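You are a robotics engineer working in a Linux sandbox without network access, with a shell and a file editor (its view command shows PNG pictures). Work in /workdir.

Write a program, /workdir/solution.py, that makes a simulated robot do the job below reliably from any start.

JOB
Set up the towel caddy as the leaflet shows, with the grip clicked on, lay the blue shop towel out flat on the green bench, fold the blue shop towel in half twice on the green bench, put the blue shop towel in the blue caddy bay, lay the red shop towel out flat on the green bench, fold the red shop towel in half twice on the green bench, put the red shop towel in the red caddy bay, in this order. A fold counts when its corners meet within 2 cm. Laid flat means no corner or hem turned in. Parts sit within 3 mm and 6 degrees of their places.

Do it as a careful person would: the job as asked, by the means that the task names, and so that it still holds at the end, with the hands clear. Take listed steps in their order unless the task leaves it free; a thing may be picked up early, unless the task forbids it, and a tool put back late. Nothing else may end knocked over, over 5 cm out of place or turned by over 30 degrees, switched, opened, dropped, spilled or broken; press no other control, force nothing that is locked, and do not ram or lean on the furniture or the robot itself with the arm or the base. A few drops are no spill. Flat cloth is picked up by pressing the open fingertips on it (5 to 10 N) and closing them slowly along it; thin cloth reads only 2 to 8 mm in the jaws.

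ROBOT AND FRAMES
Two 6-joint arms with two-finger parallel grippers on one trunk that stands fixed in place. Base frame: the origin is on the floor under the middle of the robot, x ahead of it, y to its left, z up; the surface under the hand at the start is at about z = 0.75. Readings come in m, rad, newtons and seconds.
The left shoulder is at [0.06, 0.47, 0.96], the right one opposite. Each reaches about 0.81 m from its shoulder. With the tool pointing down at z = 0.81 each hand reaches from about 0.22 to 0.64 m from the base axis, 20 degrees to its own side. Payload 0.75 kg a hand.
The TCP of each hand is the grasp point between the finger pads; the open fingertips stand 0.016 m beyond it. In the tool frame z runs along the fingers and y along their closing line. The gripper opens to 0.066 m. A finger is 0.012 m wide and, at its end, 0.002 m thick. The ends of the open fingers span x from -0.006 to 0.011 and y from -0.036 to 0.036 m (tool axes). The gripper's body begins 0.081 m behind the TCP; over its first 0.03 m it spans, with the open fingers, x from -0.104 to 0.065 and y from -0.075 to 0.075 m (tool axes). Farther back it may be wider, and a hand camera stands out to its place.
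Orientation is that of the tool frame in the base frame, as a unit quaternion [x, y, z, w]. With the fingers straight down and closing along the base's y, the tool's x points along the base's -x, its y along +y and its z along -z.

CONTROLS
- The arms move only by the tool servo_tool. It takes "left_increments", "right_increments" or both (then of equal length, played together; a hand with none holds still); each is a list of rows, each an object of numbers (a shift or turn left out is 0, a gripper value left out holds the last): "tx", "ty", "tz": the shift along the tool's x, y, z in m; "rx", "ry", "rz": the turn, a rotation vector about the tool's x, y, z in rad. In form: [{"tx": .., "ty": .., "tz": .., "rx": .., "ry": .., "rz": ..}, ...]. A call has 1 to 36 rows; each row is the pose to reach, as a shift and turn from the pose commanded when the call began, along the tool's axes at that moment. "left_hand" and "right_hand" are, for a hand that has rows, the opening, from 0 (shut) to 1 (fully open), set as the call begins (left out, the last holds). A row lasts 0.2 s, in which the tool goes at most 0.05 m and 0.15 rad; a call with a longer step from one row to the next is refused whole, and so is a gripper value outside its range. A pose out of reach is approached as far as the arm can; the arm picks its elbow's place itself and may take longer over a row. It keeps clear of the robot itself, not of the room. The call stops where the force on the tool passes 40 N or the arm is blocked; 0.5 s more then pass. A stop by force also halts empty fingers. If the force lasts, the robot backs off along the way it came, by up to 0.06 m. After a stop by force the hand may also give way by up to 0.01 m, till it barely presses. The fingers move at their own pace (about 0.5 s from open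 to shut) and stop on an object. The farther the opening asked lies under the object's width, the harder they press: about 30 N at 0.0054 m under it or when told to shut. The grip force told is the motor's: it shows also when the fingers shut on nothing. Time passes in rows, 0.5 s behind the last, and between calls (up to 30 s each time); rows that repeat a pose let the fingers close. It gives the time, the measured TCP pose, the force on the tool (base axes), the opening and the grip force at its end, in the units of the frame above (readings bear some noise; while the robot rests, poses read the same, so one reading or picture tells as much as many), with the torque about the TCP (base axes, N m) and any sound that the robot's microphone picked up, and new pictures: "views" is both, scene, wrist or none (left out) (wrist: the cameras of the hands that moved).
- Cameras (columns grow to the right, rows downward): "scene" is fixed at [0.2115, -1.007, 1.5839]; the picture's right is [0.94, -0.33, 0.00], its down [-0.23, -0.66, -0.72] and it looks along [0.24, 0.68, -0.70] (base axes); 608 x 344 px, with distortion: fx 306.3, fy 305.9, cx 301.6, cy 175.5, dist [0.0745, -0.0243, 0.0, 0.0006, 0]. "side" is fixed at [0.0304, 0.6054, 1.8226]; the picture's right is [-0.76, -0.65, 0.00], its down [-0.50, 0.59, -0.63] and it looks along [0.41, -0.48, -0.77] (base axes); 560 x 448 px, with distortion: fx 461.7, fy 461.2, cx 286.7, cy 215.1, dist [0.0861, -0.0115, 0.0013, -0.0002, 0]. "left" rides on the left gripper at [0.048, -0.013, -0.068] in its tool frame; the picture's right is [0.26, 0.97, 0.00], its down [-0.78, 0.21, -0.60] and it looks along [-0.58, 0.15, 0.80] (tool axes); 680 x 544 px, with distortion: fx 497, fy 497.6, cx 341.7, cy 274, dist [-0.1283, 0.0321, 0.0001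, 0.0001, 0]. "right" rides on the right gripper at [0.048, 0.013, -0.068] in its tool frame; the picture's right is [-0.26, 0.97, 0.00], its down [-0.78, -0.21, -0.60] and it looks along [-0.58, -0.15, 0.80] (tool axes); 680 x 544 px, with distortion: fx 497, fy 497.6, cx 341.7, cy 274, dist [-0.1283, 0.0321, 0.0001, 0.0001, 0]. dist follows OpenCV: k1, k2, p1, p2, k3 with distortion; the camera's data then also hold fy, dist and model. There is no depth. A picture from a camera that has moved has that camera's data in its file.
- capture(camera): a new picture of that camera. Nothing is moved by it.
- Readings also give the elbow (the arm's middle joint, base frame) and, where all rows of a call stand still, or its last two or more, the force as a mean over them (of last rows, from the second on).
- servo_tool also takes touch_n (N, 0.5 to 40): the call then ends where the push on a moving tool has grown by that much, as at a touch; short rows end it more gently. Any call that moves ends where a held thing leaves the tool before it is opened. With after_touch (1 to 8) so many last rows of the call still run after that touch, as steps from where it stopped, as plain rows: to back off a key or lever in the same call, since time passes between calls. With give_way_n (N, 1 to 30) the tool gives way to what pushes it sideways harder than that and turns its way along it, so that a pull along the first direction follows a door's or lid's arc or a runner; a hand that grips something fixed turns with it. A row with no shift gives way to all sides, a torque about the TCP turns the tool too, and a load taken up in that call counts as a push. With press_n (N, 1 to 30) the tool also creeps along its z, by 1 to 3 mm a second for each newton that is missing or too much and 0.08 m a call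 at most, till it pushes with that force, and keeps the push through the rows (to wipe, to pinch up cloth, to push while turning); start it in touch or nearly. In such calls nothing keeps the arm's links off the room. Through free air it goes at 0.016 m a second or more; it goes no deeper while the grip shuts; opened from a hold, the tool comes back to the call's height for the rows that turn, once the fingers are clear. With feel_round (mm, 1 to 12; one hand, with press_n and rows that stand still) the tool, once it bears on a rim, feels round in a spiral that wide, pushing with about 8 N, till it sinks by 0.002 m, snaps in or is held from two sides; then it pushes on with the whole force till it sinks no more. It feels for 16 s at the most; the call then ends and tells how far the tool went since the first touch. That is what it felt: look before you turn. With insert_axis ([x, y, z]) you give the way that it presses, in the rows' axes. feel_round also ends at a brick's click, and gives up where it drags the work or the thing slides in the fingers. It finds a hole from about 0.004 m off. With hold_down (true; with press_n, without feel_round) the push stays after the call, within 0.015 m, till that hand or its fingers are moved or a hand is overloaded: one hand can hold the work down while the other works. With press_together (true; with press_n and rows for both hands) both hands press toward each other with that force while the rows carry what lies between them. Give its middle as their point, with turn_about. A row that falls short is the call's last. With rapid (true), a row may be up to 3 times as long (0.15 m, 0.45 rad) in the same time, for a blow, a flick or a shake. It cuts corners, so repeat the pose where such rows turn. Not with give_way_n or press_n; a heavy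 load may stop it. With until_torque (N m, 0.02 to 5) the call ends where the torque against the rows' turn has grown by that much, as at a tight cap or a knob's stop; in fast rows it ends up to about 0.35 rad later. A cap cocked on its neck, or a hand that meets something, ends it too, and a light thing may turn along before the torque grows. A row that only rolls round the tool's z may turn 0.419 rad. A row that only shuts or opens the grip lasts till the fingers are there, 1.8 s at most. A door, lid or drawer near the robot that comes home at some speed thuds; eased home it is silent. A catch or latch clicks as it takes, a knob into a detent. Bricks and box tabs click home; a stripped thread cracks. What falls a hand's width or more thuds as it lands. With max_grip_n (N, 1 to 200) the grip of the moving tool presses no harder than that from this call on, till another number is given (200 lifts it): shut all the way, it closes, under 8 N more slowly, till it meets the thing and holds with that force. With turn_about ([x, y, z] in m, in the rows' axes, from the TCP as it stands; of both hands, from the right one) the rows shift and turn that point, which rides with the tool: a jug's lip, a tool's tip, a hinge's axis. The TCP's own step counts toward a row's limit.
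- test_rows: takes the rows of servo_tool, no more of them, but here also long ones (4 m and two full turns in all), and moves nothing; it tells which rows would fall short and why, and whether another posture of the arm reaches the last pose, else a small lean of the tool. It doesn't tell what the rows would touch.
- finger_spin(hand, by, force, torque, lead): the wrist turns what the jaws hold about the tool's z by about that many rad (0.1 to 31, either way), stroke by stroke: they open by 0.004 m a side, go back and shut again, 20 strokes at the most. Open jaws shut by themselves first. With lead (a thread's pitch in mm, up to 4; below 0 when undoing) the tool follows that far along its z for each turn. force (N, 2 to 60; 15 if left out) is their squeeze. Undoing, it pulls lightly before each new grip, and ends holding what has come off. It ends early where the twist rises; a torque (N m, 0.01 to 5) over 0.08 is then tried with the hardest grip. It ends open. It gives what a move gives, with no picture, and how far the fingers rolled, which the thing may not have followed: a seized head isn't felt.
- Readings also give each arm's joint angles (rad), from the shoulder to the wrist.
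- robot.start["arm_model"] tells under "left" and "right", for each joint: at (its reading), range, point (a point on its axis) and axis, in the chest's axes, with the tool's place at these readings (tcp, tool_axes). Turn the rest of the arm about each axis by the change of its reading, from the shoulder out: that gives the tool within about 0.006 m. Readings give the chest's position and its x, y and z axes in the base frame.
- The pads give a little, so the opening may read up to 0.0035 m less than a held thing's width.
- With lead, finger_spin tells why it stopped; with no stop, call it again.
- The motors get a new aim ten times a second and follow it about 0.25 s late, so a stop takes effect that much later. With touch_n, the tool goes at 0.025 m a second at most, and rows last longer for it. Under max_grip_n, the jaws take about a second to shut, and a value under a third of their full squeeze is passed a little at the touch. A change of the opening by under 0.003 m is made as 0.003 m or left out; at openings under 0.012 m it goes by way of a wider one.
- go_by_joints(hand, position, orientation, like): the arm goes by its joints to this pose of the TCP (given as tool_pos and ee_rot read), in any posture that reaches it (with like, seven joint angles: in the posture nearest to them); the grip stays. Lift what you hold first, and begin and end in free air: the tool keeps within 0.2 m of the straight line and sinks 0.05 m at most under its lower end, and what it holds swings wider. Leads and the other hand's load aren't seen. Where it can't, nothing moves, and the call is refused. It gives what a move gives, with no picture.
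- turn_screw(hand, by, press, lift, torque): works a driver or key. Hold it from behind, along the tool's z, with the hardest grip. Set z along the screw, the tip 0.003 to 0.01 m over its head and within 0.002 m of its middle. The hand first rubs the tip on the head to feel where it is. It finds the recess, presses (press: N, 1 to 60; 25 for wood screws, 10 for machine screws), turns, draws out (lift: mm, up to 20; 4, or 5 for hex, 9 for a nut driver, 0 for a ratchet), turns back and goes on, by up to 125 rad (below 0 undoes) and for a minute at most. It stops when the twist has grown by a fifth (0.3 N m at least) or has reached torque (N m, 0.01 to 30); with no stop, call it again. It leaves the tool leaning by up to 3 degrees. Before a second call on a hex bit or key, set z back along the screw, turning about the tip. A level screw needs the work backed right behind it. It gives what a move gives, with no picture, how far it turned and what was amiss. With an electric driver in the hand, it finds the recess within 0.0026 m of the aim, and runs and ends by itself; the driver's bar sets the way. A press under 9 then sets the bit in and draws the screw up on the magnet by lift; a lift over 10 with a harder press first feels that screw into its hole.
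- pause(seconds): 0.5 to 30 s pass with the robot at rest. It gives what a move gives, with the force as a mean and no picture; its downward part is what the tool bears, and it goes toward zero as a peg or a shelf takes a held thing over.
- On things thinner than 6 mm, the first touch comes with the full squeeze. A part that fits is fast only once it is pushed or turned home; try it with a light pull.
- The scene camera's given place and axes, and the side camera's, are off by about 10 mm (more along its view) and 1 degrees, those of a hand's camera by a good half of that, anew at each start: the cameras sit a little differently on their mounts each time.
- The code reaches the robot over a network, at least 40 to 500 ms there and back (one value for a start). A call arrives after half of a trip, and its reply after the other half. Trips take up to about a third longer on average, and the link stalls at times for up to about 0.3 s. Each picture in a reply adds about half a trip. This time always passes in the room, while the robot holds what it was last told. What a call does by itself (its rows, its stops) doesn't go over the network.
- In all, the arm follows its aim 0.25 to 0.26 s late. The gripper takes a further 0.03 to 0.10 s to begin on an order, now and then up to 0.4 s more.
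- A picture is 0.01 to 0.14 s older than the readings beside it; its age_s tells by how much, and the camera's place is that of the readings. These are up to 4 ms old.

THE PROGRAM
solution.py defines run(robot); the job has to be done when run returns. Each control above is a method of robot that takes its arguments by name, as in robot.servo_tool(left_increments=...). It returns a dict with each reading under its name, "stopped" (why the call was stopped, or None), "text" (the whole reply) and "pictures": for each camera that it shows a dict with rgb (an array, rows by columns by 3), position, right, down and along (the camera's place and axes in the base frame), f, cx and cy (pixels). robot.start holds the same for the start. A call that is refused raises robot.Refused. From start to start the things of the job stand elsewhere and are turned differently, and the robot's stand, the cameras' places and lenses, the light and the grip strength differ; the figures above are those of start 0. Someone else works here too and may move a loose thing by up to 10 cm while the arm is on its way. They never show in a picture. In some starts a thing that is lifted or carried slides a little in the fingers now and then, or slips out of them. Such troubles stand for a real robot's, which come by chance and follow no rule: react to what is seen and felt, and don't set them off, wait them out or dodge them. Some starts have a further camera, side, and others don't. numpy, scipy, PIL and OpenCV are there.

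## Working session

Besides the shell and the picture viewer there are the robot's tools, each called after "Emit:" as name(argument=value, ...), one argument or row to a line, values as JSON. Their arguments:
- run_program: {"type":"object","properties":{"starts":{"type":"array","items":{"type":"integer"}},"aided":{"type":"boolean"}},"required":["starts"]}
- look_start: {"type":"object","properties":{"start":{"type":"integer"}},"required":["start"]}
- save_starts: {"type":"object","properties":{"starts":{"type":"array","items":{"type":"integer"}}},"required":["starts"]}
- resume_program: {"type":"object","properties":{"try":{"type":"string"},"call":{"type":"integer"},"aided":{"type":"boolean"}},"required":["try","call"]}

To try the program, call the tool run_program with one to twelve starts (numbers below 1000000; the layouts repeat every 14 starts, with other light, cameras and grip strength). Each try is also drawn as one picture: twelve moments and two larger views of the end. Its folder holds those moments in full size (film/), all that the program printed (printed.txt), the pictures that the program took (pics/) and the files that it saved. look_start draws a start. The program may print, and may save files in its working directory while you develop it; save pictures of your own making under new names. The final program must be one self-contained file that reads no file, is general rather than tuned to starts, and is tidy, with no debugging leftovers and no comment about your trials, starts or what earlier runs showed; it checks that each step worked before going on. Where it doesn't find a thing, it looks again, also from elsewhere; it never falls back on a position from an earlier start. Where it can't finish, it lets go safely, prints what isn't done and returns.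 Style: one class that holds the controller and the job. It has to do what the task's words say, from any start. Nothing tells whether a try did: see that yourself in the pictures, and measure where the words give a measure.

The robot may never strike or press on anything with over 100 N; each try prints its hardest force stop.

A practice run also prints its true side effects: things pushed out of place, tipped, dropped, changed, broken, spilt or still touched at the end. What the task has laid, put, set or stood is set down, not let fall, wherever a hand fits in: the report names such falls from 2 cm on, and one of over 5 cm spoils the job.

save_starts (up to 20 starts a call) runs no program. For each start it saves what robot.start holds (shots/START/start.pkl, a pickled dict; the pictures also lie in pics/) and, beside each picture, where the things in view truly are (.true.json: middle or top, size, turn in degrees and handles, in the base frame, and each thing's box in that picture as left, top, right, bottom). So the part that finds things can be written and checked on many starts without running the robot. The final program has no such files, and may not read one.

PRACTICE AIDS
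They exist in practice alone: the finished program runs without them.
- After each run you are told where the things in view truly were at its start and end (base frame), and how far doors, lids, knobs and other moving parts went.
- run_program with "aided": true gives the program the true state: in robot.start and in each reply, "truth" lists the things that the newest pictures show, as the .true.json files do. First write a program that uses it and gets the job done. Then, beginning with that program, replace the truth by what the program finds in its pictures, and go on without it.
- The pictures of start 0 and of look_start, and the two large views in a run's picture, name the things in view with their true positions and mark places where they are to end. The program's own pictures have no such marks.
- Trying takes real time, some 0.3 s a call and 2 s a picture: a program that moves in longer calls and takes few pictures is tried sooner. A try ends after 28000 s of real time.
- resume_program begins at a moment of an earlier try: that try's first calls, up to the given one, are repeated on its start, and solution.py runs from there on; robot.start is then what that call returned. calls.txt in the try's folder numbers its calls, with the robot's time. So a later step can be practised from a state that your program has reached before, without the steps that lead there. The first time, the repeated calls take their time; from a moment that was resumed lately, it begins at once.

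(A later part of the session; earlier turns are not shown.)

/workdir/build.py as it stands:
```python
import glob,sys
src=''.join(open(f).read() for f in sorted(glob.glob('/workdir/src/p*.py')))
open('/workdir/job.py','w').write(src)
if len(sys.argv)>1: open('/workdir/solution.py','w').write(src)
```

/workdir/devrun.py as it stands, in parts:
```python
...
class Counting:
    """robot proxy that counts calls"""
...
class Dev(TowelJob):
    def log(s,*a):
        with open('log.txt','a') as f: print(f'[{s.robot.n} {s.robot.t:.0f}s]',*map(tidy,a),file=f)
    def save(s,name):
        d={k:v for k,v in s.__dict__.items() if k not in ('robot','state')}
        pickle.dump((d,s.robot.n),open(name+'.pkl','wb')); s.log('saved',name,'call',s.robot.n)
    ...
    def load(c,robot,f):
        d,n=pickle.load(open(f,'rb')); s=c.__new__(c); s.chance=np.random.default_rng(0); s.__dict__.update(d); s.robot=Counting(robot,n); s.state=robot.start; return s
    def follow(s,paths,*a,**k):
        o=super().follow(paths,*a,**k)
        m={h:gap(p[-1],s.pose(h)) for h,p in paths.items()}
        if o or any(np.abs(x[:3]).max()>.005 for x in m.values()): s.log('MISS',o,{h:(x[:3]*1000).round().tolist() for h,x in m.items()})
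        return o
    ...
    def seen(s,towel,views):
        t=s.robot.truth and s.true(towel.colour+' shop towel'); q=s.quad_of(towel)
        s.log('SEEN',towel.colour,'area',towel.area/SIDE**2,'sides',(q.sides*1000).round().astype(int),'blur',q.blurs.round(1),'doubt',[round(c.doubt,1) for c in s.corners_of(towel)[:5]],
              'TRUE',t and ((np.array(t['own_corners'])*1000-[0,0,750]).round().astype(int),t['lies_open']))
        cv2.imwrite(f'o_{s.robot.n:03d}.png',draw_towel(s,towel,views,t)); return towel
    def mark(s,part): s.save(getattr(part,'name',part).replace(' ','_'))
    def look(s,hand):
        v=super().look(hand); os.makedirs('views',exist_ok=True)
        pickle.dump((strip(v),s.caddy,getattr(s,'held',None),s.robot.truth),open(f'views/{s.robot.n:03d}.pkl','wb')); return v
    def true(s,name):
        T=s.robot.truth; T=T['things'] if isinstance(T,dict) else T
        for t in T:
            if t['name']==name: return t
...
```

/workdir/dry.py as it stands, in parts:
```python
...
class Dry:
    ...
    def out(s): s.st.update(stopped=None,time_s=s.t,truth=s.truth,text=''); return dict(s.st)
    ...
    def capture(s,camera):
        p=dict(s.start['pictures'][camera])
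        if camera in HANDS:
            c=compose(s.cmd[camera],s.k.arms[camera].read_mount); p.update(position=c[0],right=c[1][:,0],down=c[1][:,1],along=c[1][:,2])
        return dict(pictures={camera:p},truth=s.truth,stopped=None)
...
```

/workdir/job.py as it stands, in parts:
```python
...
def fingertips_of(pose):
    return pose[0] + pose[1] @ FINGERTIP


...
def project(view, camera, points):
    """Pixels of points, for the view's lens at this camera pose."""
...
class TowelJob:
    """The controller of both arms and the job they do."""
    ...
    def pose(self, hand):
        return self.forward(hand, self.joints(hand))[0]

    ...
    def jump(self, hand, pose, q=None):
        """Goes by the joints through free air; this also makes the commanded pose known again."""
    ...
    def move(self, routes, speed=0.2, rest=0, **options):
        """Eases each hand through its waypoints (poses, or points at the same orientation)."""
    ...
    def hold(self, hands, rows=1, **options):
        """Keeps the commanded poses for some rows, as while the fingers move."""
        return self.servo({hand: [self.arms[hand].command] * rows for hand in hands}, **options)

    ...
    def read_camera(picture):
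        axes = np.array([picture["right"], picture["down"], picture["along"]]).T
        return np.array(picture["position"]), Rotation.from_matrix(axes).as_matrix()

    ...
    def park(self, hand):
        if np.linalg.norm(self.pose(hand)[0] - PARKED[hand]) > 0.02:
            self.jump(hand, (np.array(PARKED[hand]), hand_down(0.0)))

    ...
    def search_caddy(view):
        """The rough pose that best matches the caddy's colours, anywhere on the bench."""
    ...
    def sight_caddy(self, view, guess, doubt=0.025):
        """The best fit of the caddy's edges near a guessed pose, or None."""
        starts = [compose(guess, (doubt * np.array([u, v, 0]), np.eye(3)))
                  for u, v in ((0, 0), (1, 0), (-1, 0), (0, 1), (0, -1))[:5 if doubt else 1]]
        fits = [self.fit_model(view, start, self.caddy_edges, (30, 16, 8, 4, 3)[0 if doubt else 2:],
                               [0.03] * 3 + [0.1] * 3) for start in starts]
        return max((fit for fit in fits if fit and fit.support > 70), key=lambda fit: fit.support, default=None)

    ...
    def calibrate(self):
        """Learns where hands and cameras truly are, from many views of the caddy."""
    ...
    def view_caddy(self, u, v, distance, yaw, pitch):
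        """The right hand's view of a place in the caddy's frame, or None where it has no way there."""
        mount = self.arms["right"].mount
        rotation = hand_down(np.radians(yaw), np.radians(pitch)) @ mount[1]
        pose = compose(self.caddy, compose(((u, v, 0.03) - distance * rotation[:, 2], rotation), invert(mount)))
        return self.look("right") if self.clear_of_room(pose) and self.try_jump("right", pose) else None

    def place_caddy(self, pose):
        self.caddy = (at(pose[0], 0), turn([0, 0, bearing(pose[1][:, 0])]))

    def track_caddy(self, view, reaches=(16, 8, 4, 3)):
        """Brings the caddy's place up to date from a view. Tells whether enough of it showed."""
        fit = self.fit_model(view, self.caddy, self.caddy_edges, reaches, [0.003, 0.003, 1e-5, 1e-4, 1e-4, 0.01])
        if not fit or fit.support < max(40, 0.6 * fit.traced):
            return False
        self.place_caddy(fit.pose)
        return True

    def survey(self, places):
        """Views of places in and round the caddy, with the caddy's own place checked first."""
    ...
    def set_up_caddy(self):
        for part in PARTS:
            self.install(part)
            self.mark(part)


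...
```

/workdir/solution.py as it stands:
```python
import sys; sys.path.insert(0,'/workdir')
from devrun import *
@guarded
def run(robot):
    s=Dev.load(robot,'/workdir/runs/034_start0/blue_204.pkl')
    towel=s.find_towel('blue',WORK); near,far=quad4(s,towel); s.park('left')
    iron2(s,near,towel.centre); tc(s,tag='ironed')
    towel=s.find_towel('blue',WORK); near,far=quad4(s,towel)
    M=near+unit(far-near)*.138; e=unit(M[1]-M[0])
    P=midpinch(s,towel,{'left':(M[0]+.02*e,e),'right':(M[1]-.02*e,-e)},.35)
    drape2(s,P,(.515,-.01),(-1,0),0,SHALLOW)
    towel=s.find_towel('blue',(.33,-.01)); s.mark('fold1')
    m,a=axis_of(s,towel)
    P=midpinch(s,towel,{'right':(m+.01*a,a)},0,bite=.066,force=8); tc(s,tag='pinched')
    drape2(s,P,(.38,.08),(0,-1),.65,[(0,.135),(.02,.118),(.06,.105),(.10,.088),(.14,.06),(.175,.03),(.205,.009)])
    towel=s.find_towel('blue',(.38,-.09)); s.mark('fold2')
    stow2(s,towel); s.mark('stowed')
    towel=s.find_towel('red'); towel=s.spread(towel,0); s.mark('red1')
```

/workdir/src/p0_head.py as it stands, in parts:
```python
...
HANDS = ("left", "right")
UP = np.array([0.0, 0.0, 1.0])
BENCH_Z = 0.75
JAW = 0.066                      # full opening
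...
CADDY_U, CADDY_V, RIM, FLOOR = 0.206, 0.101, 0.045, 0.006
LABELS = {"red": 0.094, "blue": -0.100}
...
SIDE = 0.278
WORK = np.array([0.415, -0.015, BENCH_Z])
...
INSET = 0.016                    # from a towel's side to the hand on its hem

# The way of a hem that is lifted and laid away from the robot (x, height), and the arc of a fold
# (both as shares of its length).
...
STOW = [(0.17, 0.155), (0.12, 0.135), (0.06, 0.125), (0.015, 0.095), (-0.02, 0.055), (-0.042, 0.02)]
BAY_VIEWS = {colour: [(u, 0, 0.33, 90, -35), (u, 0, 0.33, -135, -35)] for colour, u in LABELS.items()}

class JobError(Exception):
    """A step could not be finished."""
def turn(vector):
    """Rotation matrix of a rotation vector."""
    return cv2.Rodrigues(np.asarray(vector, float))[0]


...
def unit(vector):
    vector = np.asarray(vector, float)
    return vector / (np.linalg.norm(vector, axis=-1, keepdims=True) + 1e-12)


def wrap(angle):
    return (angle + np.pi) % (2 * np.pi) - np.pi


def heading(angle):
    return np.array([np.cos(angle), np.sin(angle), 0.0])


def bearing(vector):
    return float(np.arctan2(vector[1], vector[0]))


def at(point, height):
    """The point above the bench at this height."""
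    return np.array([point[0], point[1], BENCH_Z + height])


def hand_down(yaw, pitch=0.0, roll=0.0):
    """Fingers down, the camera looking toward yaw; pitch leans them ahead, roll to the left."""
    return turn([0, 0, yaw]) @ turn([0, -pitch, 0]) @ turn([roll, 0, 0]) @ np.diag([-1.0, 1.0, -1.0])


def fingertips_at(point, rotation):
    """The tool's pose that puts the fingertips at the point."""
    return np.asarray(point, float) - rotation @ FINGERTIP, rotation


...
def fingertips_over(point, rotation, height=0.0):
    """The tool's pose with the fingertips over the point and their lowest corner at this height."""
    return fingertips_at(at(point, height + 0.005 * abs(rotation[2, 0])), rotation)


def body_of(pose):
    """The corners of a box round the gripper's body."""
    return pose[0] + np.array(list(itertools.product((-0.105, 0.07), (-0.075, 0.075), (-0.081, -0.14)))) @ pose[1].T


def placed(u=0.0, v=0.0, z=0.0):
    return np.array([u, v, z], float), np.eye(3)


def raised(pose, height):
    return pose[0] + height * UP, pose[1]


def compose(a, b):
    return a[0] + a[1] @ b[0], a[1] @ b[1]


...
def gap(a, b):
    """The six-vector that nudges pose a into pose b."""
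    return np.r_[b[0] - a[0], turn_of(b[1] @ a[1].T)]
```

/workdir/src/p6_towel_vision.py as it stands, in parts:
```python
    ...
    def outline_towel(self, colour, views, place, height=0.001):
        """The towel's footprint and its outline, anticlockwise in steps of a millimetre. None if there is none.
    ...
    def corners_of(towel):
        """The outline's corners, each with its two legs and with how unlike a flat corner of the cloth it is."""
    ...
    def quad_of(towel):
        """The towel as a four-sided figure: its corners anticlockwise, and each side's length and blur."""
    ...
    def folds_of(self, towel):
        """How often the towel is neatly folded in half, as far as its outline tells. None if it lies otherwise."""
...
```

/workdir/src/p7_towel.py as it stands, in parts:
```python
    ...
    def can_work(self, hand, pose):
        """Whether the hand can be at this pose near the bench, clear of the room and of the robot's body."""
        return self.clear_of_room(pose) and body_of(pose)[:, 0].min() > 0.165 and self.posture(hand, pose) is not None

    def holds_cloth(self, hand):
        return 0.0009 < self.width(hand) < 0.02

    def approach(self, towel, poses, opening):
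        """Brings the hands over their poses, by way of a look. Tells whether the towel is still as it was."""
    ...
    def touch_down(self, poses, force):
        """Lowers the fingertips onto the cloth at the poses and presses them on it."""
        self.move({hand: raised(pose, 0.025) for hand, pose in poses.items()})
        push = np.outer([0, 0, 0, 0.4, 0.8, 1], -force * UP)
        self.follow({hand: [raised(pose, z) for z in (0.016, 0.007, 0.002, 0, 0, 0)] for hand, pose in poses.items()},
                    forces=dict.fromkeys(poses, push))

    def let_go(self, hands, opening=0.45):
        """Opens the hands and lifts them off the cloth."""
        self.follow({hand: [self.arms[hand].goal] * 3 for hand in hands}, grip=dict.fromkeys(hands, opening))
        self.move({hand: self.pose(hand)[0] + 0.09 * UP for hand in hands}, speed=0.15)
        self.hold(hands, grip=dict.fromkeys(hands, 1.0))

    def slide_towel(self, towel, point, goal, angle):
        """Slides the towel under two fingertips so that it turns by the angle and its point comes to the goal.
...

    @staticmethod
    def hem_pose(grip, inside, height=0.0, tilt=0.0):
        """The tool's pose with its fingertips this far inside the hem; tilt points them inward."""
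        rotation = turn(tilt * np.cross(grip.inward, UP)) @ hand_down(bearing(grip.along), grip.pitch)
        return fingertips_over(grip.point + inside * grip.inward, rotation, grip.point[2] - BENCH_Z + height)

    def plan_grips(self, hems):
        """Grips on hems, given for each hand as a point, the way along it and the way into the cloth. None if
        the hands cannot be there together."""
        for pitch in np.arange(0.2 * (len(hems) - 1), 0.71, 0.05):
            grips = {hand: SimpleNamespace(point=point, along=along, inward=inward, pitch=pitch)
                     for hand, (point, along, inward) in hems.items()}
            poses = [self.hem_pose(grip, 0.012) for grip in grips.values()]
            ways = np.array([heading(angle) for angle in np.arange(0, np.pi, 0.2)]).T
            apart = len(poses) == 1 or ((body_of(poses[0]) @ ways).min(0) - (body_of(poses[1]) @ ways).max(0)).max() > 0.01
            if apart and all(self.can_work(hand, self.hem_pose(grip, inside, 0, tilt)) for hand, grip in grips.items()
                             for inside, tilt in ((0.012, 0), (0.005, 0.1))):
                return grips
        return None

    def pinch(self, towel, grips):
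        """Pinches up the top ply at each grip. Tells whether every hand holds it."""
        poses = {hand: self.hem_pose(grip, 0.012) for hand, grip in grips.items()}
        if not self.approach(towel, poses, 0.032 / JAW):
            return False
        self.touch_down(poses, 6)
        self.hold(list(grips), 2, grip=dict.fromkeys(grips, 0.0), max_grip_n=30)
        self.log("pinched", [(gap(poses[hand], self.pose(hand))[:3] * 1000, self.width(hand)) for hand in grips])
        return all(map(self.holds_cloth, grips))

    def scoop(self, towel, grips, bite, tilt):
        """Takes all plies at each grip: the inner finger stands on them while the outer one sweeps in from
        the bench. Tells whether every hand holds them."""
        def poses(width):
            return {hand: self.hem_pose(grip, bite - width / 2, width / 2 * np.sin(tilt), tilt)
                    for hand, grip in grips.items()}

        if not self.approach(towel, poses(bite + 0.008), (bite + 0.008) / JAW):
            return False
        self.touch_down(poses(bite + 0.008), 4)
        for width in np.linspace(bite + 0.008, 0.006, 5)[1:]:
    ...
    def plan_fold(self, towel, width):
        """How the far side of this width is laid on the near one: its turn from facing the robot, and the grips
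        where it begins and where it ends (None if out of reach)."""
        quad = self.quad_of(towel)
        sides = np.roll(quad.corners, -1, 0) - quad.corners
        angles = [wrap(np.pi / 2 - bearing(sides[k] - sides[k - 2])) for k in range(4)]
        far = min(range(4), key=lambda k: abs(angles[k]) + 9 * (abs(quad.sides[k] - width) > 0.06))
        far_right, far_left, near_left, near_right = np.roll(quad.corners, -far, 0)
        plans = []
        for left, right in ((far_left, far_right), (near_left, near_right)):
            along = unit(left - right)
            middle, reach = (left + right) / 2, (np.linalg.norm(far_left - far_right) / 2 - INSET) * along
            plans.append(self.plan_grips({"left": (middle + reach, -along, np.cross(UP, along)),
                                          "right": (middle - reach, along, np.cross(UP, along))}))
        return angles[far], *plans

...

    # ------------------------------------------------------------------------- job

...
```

View /workdir/v/a.png

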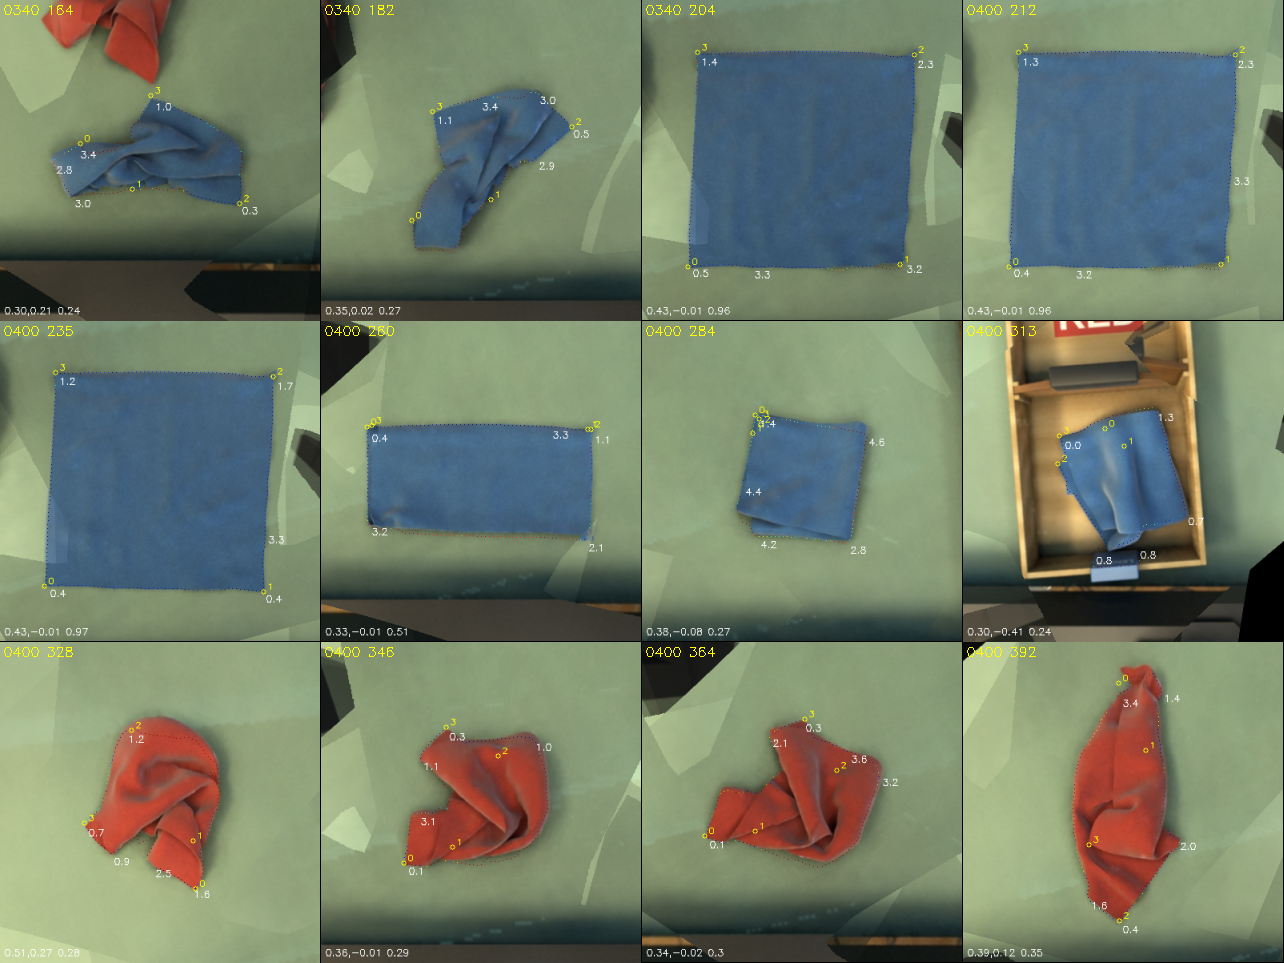

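```bash
cd /workdir && cp src/p7_towel.py p7_old.txt && python3 - <<'E'
import re
s=open('src/p7_towel.py').read()
a=s.index("    @staticmethod\n    def hem_pose"); b=s.index("    # ------------------------------------------------------------------------- job")
new='''    @staticmethod
    def grip_pose(grip, inside=0.0, height=0.0, tilt=0.0):
        """The tool's pose with its fingertips this far inward of the grip's point; tilt points them inward."""
        rotation = turn(tilt * np.cross(grip.inward, UP)) @ hand_down(bearing(grip.along), grip.pitch)
        return fingertips_over(grip.point + inside * grip.inward, rotation, grip.point[2] - BENCH_Z + height)

    def plan_grips(self, spots, least=0.0, insides=(0.0,)):
        """Grips at spots, given for each hand as a point, the way the hand faces and the way into the cloth.

        Each hand leans as little as it may. None if the hands cannot be there together.
        """
        choices = [[grip for pitch in np.arange(least, 0.76, 0.05)
                    for grip in [SimpleNamespace(point=point, along=along, inward=inward, pitch=pitch)]
                    if all(self.can_work(hand, self.grip_pose(grip, inside)) for inside in insides)]
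                   for hand, (point, along, inward) in spots.items()]
        ways = np.array([heading(angle) for angle in np.arange(0, np.pi, 0.2)]).T
        for grips in sorted(itertools.product(*choices), key=lambda grips: sum(grip.pitch ** 2 for grip in grips)):
            spans = [body_of(self.grip_pose(grip)) @ ways for grip in grips]
            if len(grips) == 1 or (spans[0].min(0) - spans[1].max(0)).max() > 0.005:
                return dict(zip(spots, grips))
        return None

    def pinch(self, towel, grips, bite):
        """Pinches up the cloth at each grip; a wide bite takes more than one ply. Tells whether every hand holds it."""
        poses = {hand: self.grip_pose(grip) for hand, grip in grips.items()}
        if not self.approach(towel, poses, bite / JAW):
            return False
        self.touch_down(poses, 7)
        self.hold(list(grips), 2, grip=dict.fromkeys(grips, 0.0), max_grip_n=30)
        self.log("pinched", [(gap(poses[hand], self.pose(hand))[:3] * 1000, self.width(hand), grips[hand].pitch) for hand in grips])
        return all(map(self.holds_cloth, grips))

    def sweep(self, grips, widths, tilt, force):
        """Takes the pressed fingers through these widths: the inner one stands still at the grip's point,
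        and the outer one sweeps over the cloth."""
        def poses(width):
            return {hand: self.grip_pose(grip, -width / 2, -width / 2 * max(0.0, np.sin(tilt)) + 0.0, tilt)
                    for hand, grip in grips.items()}

        self.touch_down(poses(widths[0]), force)
        for width in widths[1:]:
            self.follow({hand: [pose] for hand, pose in poses(width).items()}, forces=dict.fromkeys(grips, -force * UP),
                        grip=dict.fromkeys(grips, width / JAW * (width > 0.011)), max_grip_n=30)
        self.hold(list(grips), 2)
        self.log("swept", [(gap(poses(widths[-1])[hand], self.pose(hand))[:3] * 1000, self.width(hand)) for hand in grips])

    def carry(self, routes, speed):
        """Moves held cloth; after a stop it goes on to the routes' ends. Tells whether every hand still holds it."""
        if self.move(routes, speed):
            self.move({hand: route[-1] for hand, route in routes.items()}, speed)
        return all(map(self.holds_cloth, routes))

    @staticmethod
    def hem_at(corner, side, toward=None):
        """Where to take the hem that runs ahead (side 1) or behind (-1) from a corner."""
        along = corner.ahead if side > 0 else corner.behind
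        point = corner.point + INSET * along
        if toward is not None:
            along = heading(bearing(along) + np.clip(wrap(bearing(toward - point) - bearing(along)), -0.35, 0.35))
        return point + 0.012 * side * np.cross(UP, along), along, side * np.cross(UP, along)

    def choose_hem(self, towel, boldness):
        """What is most likely one whole hem: its doubt, its two ends, and the grips on them if they are in reach."""
        corners, options = self.corners_of(towel)[:6], []
        for first, second in itertools.permutations(corners, 2):
            between = np.roll(towel.blur, -first.index)[:(second.index - first.index) % len(towel.blur)]
            span = np.linalg.norm(first.point - second.point)
            if 0.11 < span < SIDE + 0.012 and len(between) < 1100 * SIDE and max(first.doubt, second.doubt) < 2.7:
                ends = sorted([self.hem_at(first, 1, second.point), self.hem_at(second, -1, first.point)],
                              key=lambda end: -end[0][1])
                doubt = first.doubt + second.doubt + between.mean() / 3 + 6 * (SIDE - span)
                options.append(SimpleNamespace(doubt=doubt + boldness * self.chance.normal(), ends=ends))
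        options = sorted(options, key=lambda option: option.doubt)[:3]
        for option in options:
            option.grips = self.plan_grips(dict(zip(HANDS, option.ends)), 0.2)
        self.log("pairs", [(o.doubt, o.ends[0][0][:2], o.ends[1][0][:2], bool(o.grips)) for o in options])
        return min(options, key=lambda option: option.doubt + 0.7 * (not option.grips), default=None)

    def present_hem(self, towel, hem):
        """Slides the towel so that the hem lies between the arms. A spread towel would crumple if turned far."""
        middle = (hem.ends[0][0] + hem.ends[1][0]) / 2
        angle = np.pi / 2 - bearing(hem.ends[0][0] - hem.ends[1][0])
        angle = angle if towel.area < 0.4 * SIDE ** 2 else np.clip(angle, -0.2, 0.2)
        nearest, rightmost, _ = ((towel.outline - middle) @ turn(angle * UP).T).min(0)
        x = max(np.clip(middle[0], 0.37, 0.41), 0.24 - nearest)
        return self.slide_towel(towel, middle, at((x, max(WORK[1], -0.22 - rightmost)), 0), angle)

    def lay_out(self, hands):
        """Lifts the held corners till the towel hangs, and lays it down away from the robot."""
        def way(stops):
            return {hand: [fingertips_over((x, WORK[1] + side * (SIDE / 2 - INSET - 0.001)),
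                                           hand_down(-side * np.pi / 2, 0.2), height * (1.5 - 0.25 * len(hands)))
                           for x, height in stops] for hand in hands for side in [1 if hand == "left" else -1]}

        lift = way(LIFT)
        self.carry({hand: [raised(self.arms[hand].goal, 0.06)] + lift[hand] for hand in hands}, 0.2)
        self.log("hanging", [self.width(hand) for hand in hands])
        self.hold(hands, 3)
        self.carry(way(LAY), 0.15)

    def grip_in_caddy(self, towel):
        """A grip in the middle of a towel that lies in or on the caddy, away from the walls. None if it lies clear."""
        u, v, _ = np.moveaxis(np.abs((towel.points - self.caddy[0]) @ self.caddy[1]), 2, 0)
        beyond = np.maximum(u - CADDY_U, v - CADDY_V)
        if (towel.inner & (beyond < -0.01)).sum() < 2500:
            return None
        free = (beyond < -0.035) & (u > 0.08) | (beyond > 0.03)
        k = np.unravel_index(np.argmax(ndimage.distance_transform_edt(towel.inner) * free), free.shape)
        along, inward, _ = self.caddy[1].T
        return self.plan_grips({"right": (at(towel.points[k], (FLOOR + 0.002) * (beyond[k] < 0)), along, inward)})

    def spread(self, towel, boldness):
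        """Takes the towel by two corners, or else by one, and lays it out. Returns it as it then lies.

        boldness is how far chance may overrule the choice of corners.
        """
        grips = self.grip_in_caddy(towel)
        for slides_left in range(4, -1, -1) if not grips else ():
            hem = self.choose_hem(towel, boldness)
            if (not hem or hem.doubt > 3.1) and np.linalg.norm(towel.centre - WORK) > 0.15 and slides_left:
                towel = self.slide_towel(towel, towel.centre, WORK, 0.0)
            elif hem and not hem.grips and slides_left:
                towel = self.present_hem(towel, hem)
            else:
                grips = hem and hem.grips
                break
        singles = ({hand: self.hem_at(corner, side)} for corner in self.corners_of(towel) for hand in HANDS
                   for side in (-1, 1))
        grips, place = grips or next(filter(None, map(self.plan_grips, singles)), None), towel.centre
        if not grips:
            raise JobError(f"the {towel.colour} towel is out of reach")
        if self.pinch(towel, grips, 0.032):
            self.lay_out(list(grips))
            place = WORK
        self.let_go(list(grips))
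        return self.find_towel(towel.colour, place)

    def square_of(self, towel, width):
        """The towel's corners, from the far right one anticlockwise with a side of this width as the far one,
        and the turn that would square it to the robot."""
        quad = self.quad_of(towel)
        sides = np.roll(quad.corners, -1, 0) - quad.corners
        angles = [wrap(np.pi / 2 - bearing(sides[k] - sides[k - 2])) for k in range(4)]
        far = min(range(4), key=lambda k: abs(angles[k]) + 9 * (abs(quad.sides[k] - width) > 0.06))
        return np.roll(quad.corners, -far, 0), angles[far]

    def smooth(self, towel):
        """Strokes the corners of the spread towel outward, two at a time. Returns it as it then lies."""
        far_right, far_left, near_left, near_right = self.square_of(towel, SIDE)[0]
        for pair, least in (((near_left, near_right), 0.1), ((far_left, far_right), 0.35))[:TUNE.smooth]:
            spots = {}
            for hand, corner, other in zip(HANDS, pair, pair[::-1]):
                along = unit(other - corner)
                across = unit(towel.centre - corner - (towel.centre - corner) @ along * along)
                inward, along = np.cos(0.6) * across + np.sin(0.6) * along, np.cos(0.6) * along - np.sin(0.6) * across
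                spots[hand] = (corner + 0.003 * along + 0.048 * inward, along, inward)
            grips = self.plan_grips(spots, least, (0.0, -0.032))
            self.log("smooth", grips and [grip.pitch for grip in grips.values()])
            if grips and self.approach(towel, {hand: self.grip_pose(grip) for hand, grip in grips.items()}, 0.0):
                self.sweep(grips, np.linspace(0.004, 0.064, 6), -0.015, 3)
                self.move({hand: self.pose(hand)[0] + 0.08 * UP for hand in HANDS}, speed=0.15)
        return self.find_towel(towel.colour, towel.centre)

    def fold(self, towel, folds):
        """Folds the towel in half, or first slides it to where that can be done. Returns it as it then lies.

        Both hands pinch up its middle, so that the halves hang side by side, and draw them down onto the bench.
        """
        (far_right, far_left, near_left, near_right), angle = self.square_of(towel, SIDE / (folds + 1))
        left, right = ((far + near) / 2 if folds else near + SIDE / 2 * unit(far - near)
                       for far, near in ((far_left, near_left), (far_right, near_right)))
        along, bite = unit(right - left), TUNE.bites[folds]
        inset, ahead = TUNE.insets[folds] * along, np.cross(UP, along)
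        grips = self.plan_grips({"left": (left + inset, along, ahead), "right": (right - inset, -along, ahead)}, 0.35)
        if not grips or abs(angle) > 0.4:
            return self.slide_towel(towel, towel.centre, WORK, angle)
        way, lean, start = TUNE.ways[folds]
        middle, length, place = (left + right) / 2, (SIDE - bite) / 2, towel.centre

        def poses(x, height, lean):
            square = turn((-np.pi / 2 - bearing(along)) * UP)
            return {hand: fingertips_over((x, WORK[1], 0) + square @ (grip.point - middle),
                                          turn([0, lean, 0]) @ square @ self.grip_pose(grip)[1], height)
                    for hand, grip in grips.items()}

        if self.pinch(towel, grips, bite):
            self.truth("pinched")
            stops = [poses(start + way * length * run, length * height, way * lean) for run, height in DRAPE]
            lift = {hand: [self.grip_pose(grip, 0, 0.06), self.grip_pose(grip, 0, DRAPE[0][1] * length), stops[0][hand]]
                    for hand, grip in grips.items()}
            self.carry(lift, 0.12)
            self.hold(HANDS, 2)
            self.truth("hanging")
            self.carry({hand: [stop[hand] for stop in stops[1:]] for hand in HANDS}, 0.12)
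            self.truth("laid")
            self.log("widths", [self.width(hand) for hand in HANDS])
            place = (start + way * (length * DRAPE[-1][0] - SIDE / 4), WORK[1])
        self.let_go(HANDS, 0.25)
        return self.find_towel(towel.colour, place)

    def stow(self, towel):
        """Scoops up the folded towel by its spine and draws it over the caddy's side into its bay."""
        (far_right, far_left, near_left, near_right), angle = self.square_of(towel, SIDE / 2)
        way = TUNE.ways[1][0]
        left, right = (near_left, near_right) if way < 0 else (far_left, far_right)
        inward, spine = -way * heading(-angle), (left + right) / 2
        point = towel.centre + ((spine - towel.centre) @ inward + TUNE.scoop) * inward
        wide = min(TUNE.scoop + 0.01, 0.064)
        grips = self.plan_grips({"right": (at(point, 0.003), np.cross(inward, UP), inward)}, 0.0, (0.0, -0.032))
        if not grips:
            self.slide_towel(towel, towel.centre, WORK - [SIDE / 4, 0, 0], angle)
            return
        self.survey(BAY_VIEWS[towel.colour][:1])
        grip = grips["right"]

        def way(stops):
            return [compose(self.caddy, fingertips_at((LABELS[towel.colour], v, z), hand_down(0.0))) for v, z in stops]

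        if self.approach(towel, {"right": self.grip_pose(grip, -wide / 2)}, wide / JAW):
            self.sweep(grips, np.linspace(wide, 0.01, 6), TUNE.tilt, TUNE.force)
            self.truth("scooped")
            self.look("right")
            lift = [self.grip_pose(grip, inside, height) for inside, height in ((0.005, 0.03), (0.035, 0.08), (0.06, 0.15))]
            if self.holds_cloth("right") and self.carry({"right": lift}, 0.1) and self.carry({"right": way(STOW[:1])}, 0.12):
                view = self.look("right")
                self.truth("carried")
                self.log("width", self.width("right"))
                sight = None if self.track_caddy(view) else self.sight_caddy(view, self.search_caddy(view))
                if sight and sight.support > 120:
                    self.place_caddy(sight.pose)
                self.carry({"right": way(STOW)}, 0.08)
                self.truth("in bay")
        self.let_go(["right"], TUNE.release)

    def is_stowed(self, colour):
        """Whether the towel lies folded within its bay."""
        self.park("left")
        views = self.survey(BAY_VIEWS[colour])
        middle = compose(self.caddy, placed(LABELS[colour]))[0]
        towel = self.outline_towel(colour, views, middle, FLOOR + 0.006)
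        if not towel:
            return False
        self.seen(towel, views)
        u, v, _ = np.abs((self.quad_of(towel).corners - middle) @ self.caddy[1]).max(0)
        return self.folds_of(towel) == 2 and u < 0.099 and v < CADDY_V

    def put_away(self, colour):
        """Lays the towel out, folds it twice and stows it. What comes next is read from how it lies."""
        towel, folds, passes, smoothed = self.find_towel(colour), None, 0, False
        for _ in range(TUNE.steps):
            seen = self.folds_of(towel)
            folds = seen if seen == 0 or (folds is not None and seen in (folds, folds + 1)) else None
            self.log("STATE", colour, folds)
            self.mark(f"{colour}_{self.robot.n}")
            if folds is None:
                if passes >= TUNE.passes:
                    break
                towel, passes, smoothed = self.spread(towel, 0.3 * max(0, passes - 3)), passes + 1, False
            elif folds == 0 and not smoothed:
                towel, smoothed = self.smooth(towel), True
            elif folds < 2:
                towel = self.fold(towel, folds)
            else:
                self.stow(towel)
                if self.is_stowed(colour) or TUNE.passes == 1:
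                    return
                towel = self.find_towel(colour, towel.centre)
        raise JobError(f"the {colour} towel is not folded and stowed")

'''
s=s[:a]+new+s[b:]
s=s.replace('''        self.follow({hand: [self.arms[hand].goal] * 3 for hand in hands}, grip=dict.fromkeys(hands, opening))
        self.move({hand: self.pose(hand)[0] + 0.09 * UP for hand in hands}, speed=0.15)
''','''        self.follow({hand: [self.arms[hand].goal] * 3 for hand in hands}, grip=dict.fromkeys(hands, opening))
        backs = {hand: self.pose(hand)[0] - 0.04 * self.pose(hand)[1][:, 2] for hand in hands}
        self.move({hand: [back, back + 0.05 * UP] for hand, back in backs.items()}, speed=0.15)
''')
s=s.replace('''            return {hand: self.grip_pose(grip, -width / 2, -width / 2 * max(0.0, np.sin(tilt)) + 0.0, tilt)
''','''            return {hand: self.grip_pose(grip, -width / 2, -width / 2 * np.sin(tilt), tilt)
''')
open('src/p7_towel.py','w').write(s)
h=open('src/p0_head.py').read()
a=h.index("# The way of a hem that is lifted"); b=h.index("BAY_VIEWS = ")
h=h[:a]+'''# The way of a hem that is lifted and laid away from the robot (x, height), and that of a towel
# that hangs from its middle and is drawn down (run and height, as shares of the hanging length).
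LIFT = [(0.33, 0.22), (0.27, 0.31), (0.235, 0.30)]
LAY = [(0.235, 0.27), (0.285, 0.25), (0.345, 0.22), (0.405, 0.16), (0.46, 0.085), (0.50, 0.035), (0.54, 0.006)]
DRAPE = [(0.0, 1.15), (0.16, 1.02), (0.56, 0.93), (0.97, 0.81), (1.33, 0.6), (1.69, 0.32), (1.97, 0.06)]
TUNE = SimpleNamespace(smooth=2, bites=(0.030, 0.066), insets=(0.020, 0.020), ways=[(-1, 0.0, 0.515), (-1, 0.0, 0.50)],
                       scoop=0.054, tilt=0.05, force=4, release=0.6, steps=12, passes=1)

# The way of a folded towel's spine over the caddy's left side into a bay (v, z), and the looks at the bays.
STOW = [(0.17, 0.15), (0.12, 0.125), (0.06, 0.105), (0.025, 0.08), (-0.005, 0.045), (-0.022, 0.014)]
'''+h[b:]
open('src/p0_head.py','w').write(h)
v=open('src/p6_towel_vision.py').read()
a=v.index("        quad = self.quad_of(towel)\n        if np.abs(quad.sides - SIDE)")
v=v[:a]+'''        quad = self.quad_of(towel)
        if np.abs(quad.sides - SIDE).max() < 0.028 and towel.area > 0.89 * SIDE ** 2 and quad.blurs.max() < 6:
            return 0
        for folds, width in ((1, SIDE), (2, SIDE / 2)):
            if np.abs(np.sort(quad.sides) - [SIDE / 2 - 0.01, SIDE / 2 - 0.005, width, width]).max() < 0.022:
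                return folds
        return None
'''
open('src/p6_towel_vision.py','w').write(v)
d=open('devrun.py').read()
d=d.replace("    def mark(s,part):","""    def truth(s,tag):
        if not s.robot.truth: return
        s.robot.capture(camera='side' if s.has_side else 'scene')
        c=getattr(s,'colour','blue'); t=s.true(c+' shop towel')
        if t:
            C=np.array(t['own_corners'])*1000-[0,0,750]
            s.log('TRUE',tag,C.round().astype(int),t['lies_open'],t['top_z'],'maxd',round(max(np.linalg.norm(a-b) for a in C for b in C)))
    has_side=False
    def find_towel(s,c,*a): s.colour=c; return super().find_towel(c,*a)
    def mark(s,part):""")
d=d.replace("""'TRUE',t and ((np.array(t['own_corners'])*1000-[0,0,750]).round().astype(int),t['lies_open']))""","""'TRUE',t and ((np.array(t['own_corners'])*1000-[0,0,750]).round().astype(int),t['lies_open'],t['top_z'],'maxd',round(1000*max(np.linalg.norm(np.subtract(a,b)) for a in t['own_corners'] for b in t['own_corners']))))""")
open('devrun.py','w').write(d)
E
python3 build.py; cat dry.py | head -70; ls shots; python3 -c "
import pickle
for k in range(14):
    try: print(k, list(pickle.load(open(f'/workdir/shots/{k}/start.pkl','rb'))['pictures']))
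    except Exception as e: print(k,e)"
```

```text
"""kinematic dry run of solution.py: python3 dry.py [truth json corners]"""
import sys,os,pickle,json,runpy,shutil; sys.path.insert(0,'/workdir')
from job import *
class Refused(Exception): pass
class Dry:
    Refused=Refused
    def __init__(s):
        s.start=dict(pickle.load(open('/workdir/shots/0/start.pkl','rb'))); s.k=TowelJob(s); s.st=dict(s.start); s.t=0
        s.truth=json.load(open('/workdir/shots/0/pics/000_side.true.json'))['things']
        if len(sys.argv)>1:
            for t in s.truth:
                if 'shop towel' in t['name']: t['own_corners']=eval(sys.argv[1])
        s.cmd={h:s.k.read_pose(h) for h in HANDS}; s.q={h:s.k.joints(h) for h in HANDS}
    def put(s,h,p,seed=None):
        q,m=s.k.inverse(h,p,s.q[h] if seed is None else seed); s.q[h]=q; s.cmd[h]=p
        s.st[h+'_tool_pos']=list(p[0]); s.st[h+'_ee_rot']=list(Rotation.from_matrix(p[1]).as_quat()); s.st[h+'_joint angles']=list(np.insert(q,2,0))
    def out(s): s.st.update(stopped=None,time_s=s.t,truth=s.truth,text=''); return dict(s.st)
    def go_by_joints(s,hand,position,orientation,like):
        s.put(hand,(np.array(position),Rotation.from_quat(orientation).as_matrix()),np.array(like)[JOINTS]); s.t+=2; return s.out()
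    def servo_tool(s,**k):
        for h in HANDS:
            c=s.cmd[h]
            for r in k.get(h+'_increments',[]): s.put(h,compose(c,(np.array([r['tx'],r['ty'],r['tz']]),turn([r['rx'],r['ry'],r['rz']]))))
            if h+'_hand' in k: s.st[h+'_gripper_width']=max(.002,k[h+'_hand']*JAW)
        s.t+=0.8+0.2*max(len(k.get(h+'_increments',[])) for h in HANDS); return s.out()
    def pause(s,seconds): s.t+=seconds; return s.out()
    def capture(s,camera):
        p=dict(s.start['pictures'][camera])
        if camera in HANDS:
            c=compose(s.cmd[camera],s.k.arms[camera].read_mount); p.update(position=c[0],right=c[1][:,0],down=c[1][:,1],along=c[1][:,2])
        return dict(pictures={camera:p},truth=s.truth,stopped=None)
shutil.rmtree('/tmp/dry',ignore_errors=True); os.makedirs('/tmp/dry'); os.chdir('/tmp/dry')
R=Dry(); runpy.run_path('/workdir/solution.py')['run'](R); print('dry done',R.t)
L=open('log.txt').read() if os.path.exists('log.txt') else ''
if 'Traceback' in L: print('\n'.join(l[:220] for l in L[L.index('Traceback'):].split('\n') if '~^' not in l and '^^' not in l))
0
1
10
11
12
13
2
3
4
5
6
7
8
9
0 ['scene', 'right', 'left', 'side']
1 ['scene', 'right', 'left', 'side']
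2 ['scene', 'right', 'left', 'side']
3 ['scene', 'right', 'left', 'side']
4 ['scene', 'right', 'left', 'side']
5 ['scene', 'right', 'left', 'side']
6 ['scene', 'right', 'left', 'side']
7 ['scene', 'right', 'left', 'side']
8 ['scene', 'right', 'left', 'side']
9 ['scene', 'right', 'left', 'side']
10 ['scene', 'right', 'left', 'side']
11 ['scene', 'right', 'left', 'side']
12 ['scene', 'right', 'left', 'side']
13 ['scene', 'right', 'left', 'side']
```

```bash
cd /workdir && cat > dry2.py <<'E'
"""kinematic dry run of the cloth code with a drawn towel"""
import sys,os,pickle,json,shutil; sys.path.insert(0,'/workdir')
src=open('/workdir/dry.py').read().split("shutil.rmtree")[0]; ARGS=sys.argv[1:]; sys.argv=sys.argv[:1]; exec(src)
from devrun import *
for a in ARGS: exec(a)
class Dry2(Dry):
    def capture(s,camera):
        o=super().capture(camera); p=o['pictures'][camera]; o['truth']=None
        v=SimpleNamespace(lens=np.array([[p['f'],0,p['cx']],[0,p['fy'],p['cy']],[0,0,1]]),dist=np.array(p['dist']))
        im=np.zeros((544,680,3),np.uint8); im[:]=(105,120,93)
        P=np.concatenate([np.linspace(a,b,20) for a,b in zip(s.poly,np.roll(s.poly,-1,0))])
        cv2.fillPoly(im,[np.clip(project(v,TowelJob.read_camera(p),P)*16,-50000,50000).astype(np.int32)],(55,90,128),cv2.LINE_AA,4); p['rgb']=im; return o
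def sq(x0,x1,y0,y1): return np.array([[x1,y0,.751],[x1,y1,.751],[x0,y1,.751],[x0,y0,.751]])
class D(Dev):
    def truth(s,tag):
        if tag=='laid':
            x=fingertips_of(s.pose('left'))[0]; w=np.ptp(R.poly[:,1])/2; way=TUNE.ways[int(w<.1)][0]
            R.poly=sq(*sorted([x,x-way*.13]),-.015-w,-.015+w)
        if tag=='in bay': R.poly=(sq(-.17,-.03,-.07,.07)-[0,0,.75])@s.caddy[1].T+s.caddy[0]
    def slide_towel(s,T,p,g,a):
        s.pending=(R.poly-p)@turn(a*UP).T+g; return super().slide_towel(T,p,g,a)
    def find_towel(s,*a):
        R.poly=s.__dict__.pop('pending',R.poly); return super().find_towel(*a)
    def lay_out(s,h):
        super().lay_out(h); R.poly=sq(.29,.56,-.152,.122) if len(h)==2 else np.array([[.54,0,.751],[.3,.08,.751],[.2,-.02,.751],[.3,-.08,.751]])
    def mark(s,x): pass
    def survey(s,P): return [s.view_caddy(*p) or print('NO VIEW',p) for p in P]
    def track_caddy(s,v): return True
shutil.rmtree('/tmp/dry',ignore_errors=True); os.makedirs('/tmp/dry'); os.chdir('/tmp/dry')
for poly in ([[.38,.222],[.33,.25],[.31,.33],[.265,.32],[.27,.19],[.245,.17],[.245,.111],[.3,.111],[.35,.16]],):
    R=Dry2(); R.poly=np.c_[poly,np.full(len(poly),.751)]; s=D(Counting(R))
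    for a in s.arms.values(): a.gains=np.ones(3,np.float32)
    try:
        s.caddy=(at((.417,-.388),0),turn([0,0,.07])); s.put_away('blue')
    except Exception: s.log(traceback.format_exc())
print(''.join(l[:200].rstrip()+'\n' for l in open('log.txt') if 'MISS' not in l and 'unmoved' not in l and '~^' not in l))
E
time python3 dry2.py; python3 dry2.py "TUNE.ways[1]=(1,.3,.255)" | tail -12
```

```text
[16 20s] SEEN blue area 0.221 sides [209, 57, 216, 45] blur [0.0, 0.0, 0.0, 0.2] doubt [0.0, 0.1, 0.2, 0.4, 1.5] TRUE [[[320, 310, 1], [263, 245, 1], [245, 111, 1], [380, 222, 1]], 0.24, 0.808, 'maxd'
[16 20s] STATE blue None
[16 20s] pairs [[0.433, [0.3, 0.315], [0.257, 0.124], False], [0.835, [0.364, 0.215], [0.257, 0.123], False], [0.844, [0.278, 0.302], [0.257, 0.126], True]]
[24 30s] pinched [[[-5.3, 2.6, -5.8], 0.002, 0.25], [[-4.7, -8.3, -19.3], 0.002, 0.3]]
[25 34s] hanging [0.002, 0.002]
[38 54s] SEEN blue area 0.964 sides [269, 273, 269, 273] blur [0.0, 0.0, 0.0, 0.0] doubt [0.0, 0.0, 0.0, 0.0, 4.5] TRUE [[[320, 310, 1], [263, 245, 1], [245, 111, 1], [380, 222, 1]], 0.24, 0.808, 'max
[38 54s] STATE blue 0
[38 54s] smooth [0.35, 0.2]
[51 69s] swept [[[2.6, -3.8, 12.4], 0.064], [[2.3, 4.0, 11.7], 0.064]]
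[52 71s] smooth [0.35, 0.35]
[65 86s] swept [[[1.3, 0.859, -0.79], 0.064], [[1.4, -0.779, -0.868], 0.064]]
[74 97s] SEEN blue area 0.964 sides [269, 273, 269, 273] blur [0.0, 0.0, 0.0, 0.0] doubt [0.0, 0.0, 0.0, 0.1, 4.5] TRUE [[[320, 310, 1], [263, 245, 1], [245, 111, 1], [380, 222, 1]], 0.24, 0.808, 'max
[74 97s] STATE blue 0
[82 107s] pinched [[[-7.3, 5.2, -14.6], 0.002, 0.35], [[-7.3, -4.7, -13.7], 0.002, 0.35]]
[85 115s] widths [0.002, 0.002]
[96 129s] SEEN blue area 0.466 sides [128, 273, 129, 273] blur [0.0, 0.0, 0.0, 0.0] doubt [0.0, 0.0, 0.0, 0.1, 3.5] TRUE [[[320, 310, 1], [263, 245, 1], [245, 111, 1], [380, 222, 1]], 0.24, 0.808, 'ma
[96 129s] STATE blue 1
[103 138s] slide right 13 -89.9 0.012 0.0141
[112 152s] SEEN blue area 0.465 sides [272, 129, 273, 129] blur [0.0, 0.1, 0.0, 0.0] doubt [0.0, 0.0, 0.1, 0.1, 3.4] TRUE [[[320, 310, 1], [263, 245, 1], [245, 111, 1], [380, 222, 1]], 0.24, 0.808, 'm
[112 152s] STATE blue 1
[120 162s] pinched [[[-3.2, 2.3, -12.5], 0.002, 0.55], [[-2.8, -2.1, -12.0], 0.002, 0.6]]
[123 169s] widths [0.002, 0.002]
[134 184s] SEEN blue area 0.222 sides [129, 129, 129, 129] blur [0.0, 0.0, 0.0, 0.0] doubt [0.0, 0.0, 0.0, 0.0, 4.5] TRUE [[[320, 310, 1], [263, 245, 1], [245, 111, 1], [380, 222, 1]], 0.24, 0.808, 'm
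[134 184s] STATE blue 2
[148 200s] swept [[[5.0, 6.5, 20.3], 0.002]]
[152 207s] width 0.002
[160 219s] SEEN blue area 0.241 sides [135, 134, 134, 134] blur [0.5, 2.1, 0.3, 2.0] doubt [0.6, 0.6, 0.6, 0.6] TRUE [[[320, 310, 1], [263, 245, 1], [245, 111, 1], [380, 222, 1]], 0.24, 0.808, 'maxd',

    s.caddy=(at((.417,-.388),0),turn([0,0,.07])); s.put_away('blue')
  File "/workdir/job.py", line 1468, in put_away
    self.stow(towel)
  File "/workdir/job.py", line 1423, in stow
    if self.approach(towel, {"right": self.grip_pose(grip, -wide / 2)}, wide / JAW):
  File "/workdir/job.py", line 1153, in approach
    self.jump(hand, (pose[0] + 0.09 * UP + 0.03 * unit(pose[0] - middle), pose[1]))
  File "/workdir/job.py", line 386, in jump
    raise JobError(f"the {hand} hand cannot reach {np.round(pose[0], 2)}")
job.JobError: the right hand cannot reach [ 0.45 -0.01  0.86]


real	0m5.871s
user	0m8.669s
sys	0m0.353s
```

```bash
cd /workdir && python3 - <<'E'
s=open('src/p7_towel.py').read()
s=s.replace('''                    if all(self.can_work(hand, self.grip_pose(grip, inside)) for inside in insides)]''','''                    if all(self.can_work(hand, self.grip_pose(grip, *off)) for off in ((0, 0), (-sweep, 0), (-sweep / 2, 0.1)))]''')
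s=s.replace("def plan_grips(self, spots, least=0.0, insides=(0.0,)):","def plan_grips(self, spots, least=0.0, sweep=0.0):")
s=s.replace("least, (0.0, -0.032))","least, JAW / 2)").replace("0.0, (0.0, -0.032))","0.0, JAW / 2)")
s=s.replace("self.jump(hand, (pose[0] + 0.09 * UP + 0.03 * unit(pose[0] - middle), pose[1]))","self.jump(hand, (pose[0] + 0.08 * UP + 0.02 * unit(pose[0] - middle), pose[1]))")
open('src/p7_towel.py','w').write(s)
E
python3 build.py; python3 dry2.py "TUNE.ways[1]=(1,.3,.255)" | tail -7; python3 dry2.py | tail -4
cat > solution.py <<'E'
import sys; sys.path.insert(0,'/workdir')
from devrun import *
K=int(os.getcwd().split('start')[-1])
@guarded
def run(robot):
    i=[15,16,17,19,20,21,22,23,26,27].index(K)
    if i%2: TUNE.ways[1]=(1,.3,.255)
    if i in (2,3,6,7): TUNE.scoop=.044
    if i>=6: TUNE.smooth=1
    s=Dev(Counting(robot)); s.has_side='side' in robot.start['pictures']
    s.log('TUNE',vars(TUNE))
    s.calibrate(); s.save('cal')
    try: s.set_up_caddy()
    except JobError as e: s.log('CADDY FAILED',str(e)); s.hold(['right'],grip={'right':1.0})
    s.save('caddy')
    for c in (('blue','red') if i<5 else ('red','blue')):
        s.put_away(c); s.save(c+'_done')
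    for h in HANDS: s.park(h)
E
```

```text
  File "/workdir/job.py", line 1153, in approach
    self.jump(hand, (pose[0] + 0.08 * UP + 0.02 * unit(pose[0] - middle), pose[1]))
  File "/workdir/job.py", line 386, in jump
    raise JobError(f"the {hand} hand cannot reach {np.round(pose[0], 2)}")
job.JobError: the right hand cannot reach [ 0.45 -0.01  0.85]


[148 200s] swept [[[5.0, 6.5, 20.3], 0.002]]
[152 206s] width 0.002
[160 218s] SEEN blue area 0.241 sides [135, 134, 134, 134] blur [0.5, 2.1, 0.3, 2.0] doubt [0.6, 0.6, 0.6, 0.6] TRUE [[[320, 310, 1], [263, 245, 1], [245, 111, 1], [380, 222, 1]], 0.24, 0.808, 'maxd',
```

```bash
cd /workdir && sed -i 's/for off in ((0, 0), (-sweep, 0), (-sweep \/ 2, 0.1)))/for off in itertools.product({0, -sweep}, (0, 0.09)))/' src/p7_towel.py && python3 build.py; python3 dry2.py "TUNE.ways[1]=(1,.3,.255)" | tail -7; python3 dry2.py | tail -4
```

```text
[123 169s] widths [0.002, 0.002]
[134 183s] SEEN blue area 0.221 sides [128, 129, 128, 130] blur [0.0, 0.1, 0.0, 0.0] doubt [0.0, 0.0, 0.1, 0.2] TRUE [[[320, 310, 1], [263, 245, 1], [245, 111, 1], [380, 222, 1]], 0.24, 0.808, 'maxd',
[134 183s] STATE blue 2
[148 200s] swept [[[2.0, 4.8, 18.8], 0.002]]
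[152 206s] width 0.002
[160 219s] SEEN blue area 0.241 sides [135, 134, 134, 134] blur [0.5, 2.1, 0.3, 2.0] doubt [0.6, 0.6, 0.6, 0.6] TRUE [[[320, 310, 1], [263, 245, 1], [245, 111, 1], [380, 222, 1]], 0.24, 0.808, 'maxd',

[148 200s] swept [[[5.0, 6.5, 20.3], 0.002]]
[152 206s] width 0.002
[160 218s] SEEN blue area 0.241 sides [135, 134, 134, 134] blur [0.5, 2.1, 0.3, 2.0] doubt [0.6, 0.6, 0.6, 0.6] TRUE [[[320, 310, 1], [263, 245, 1], [245, 111, 1], [380, 222, 1]], 0.24, 0.808, 'maxd',
```

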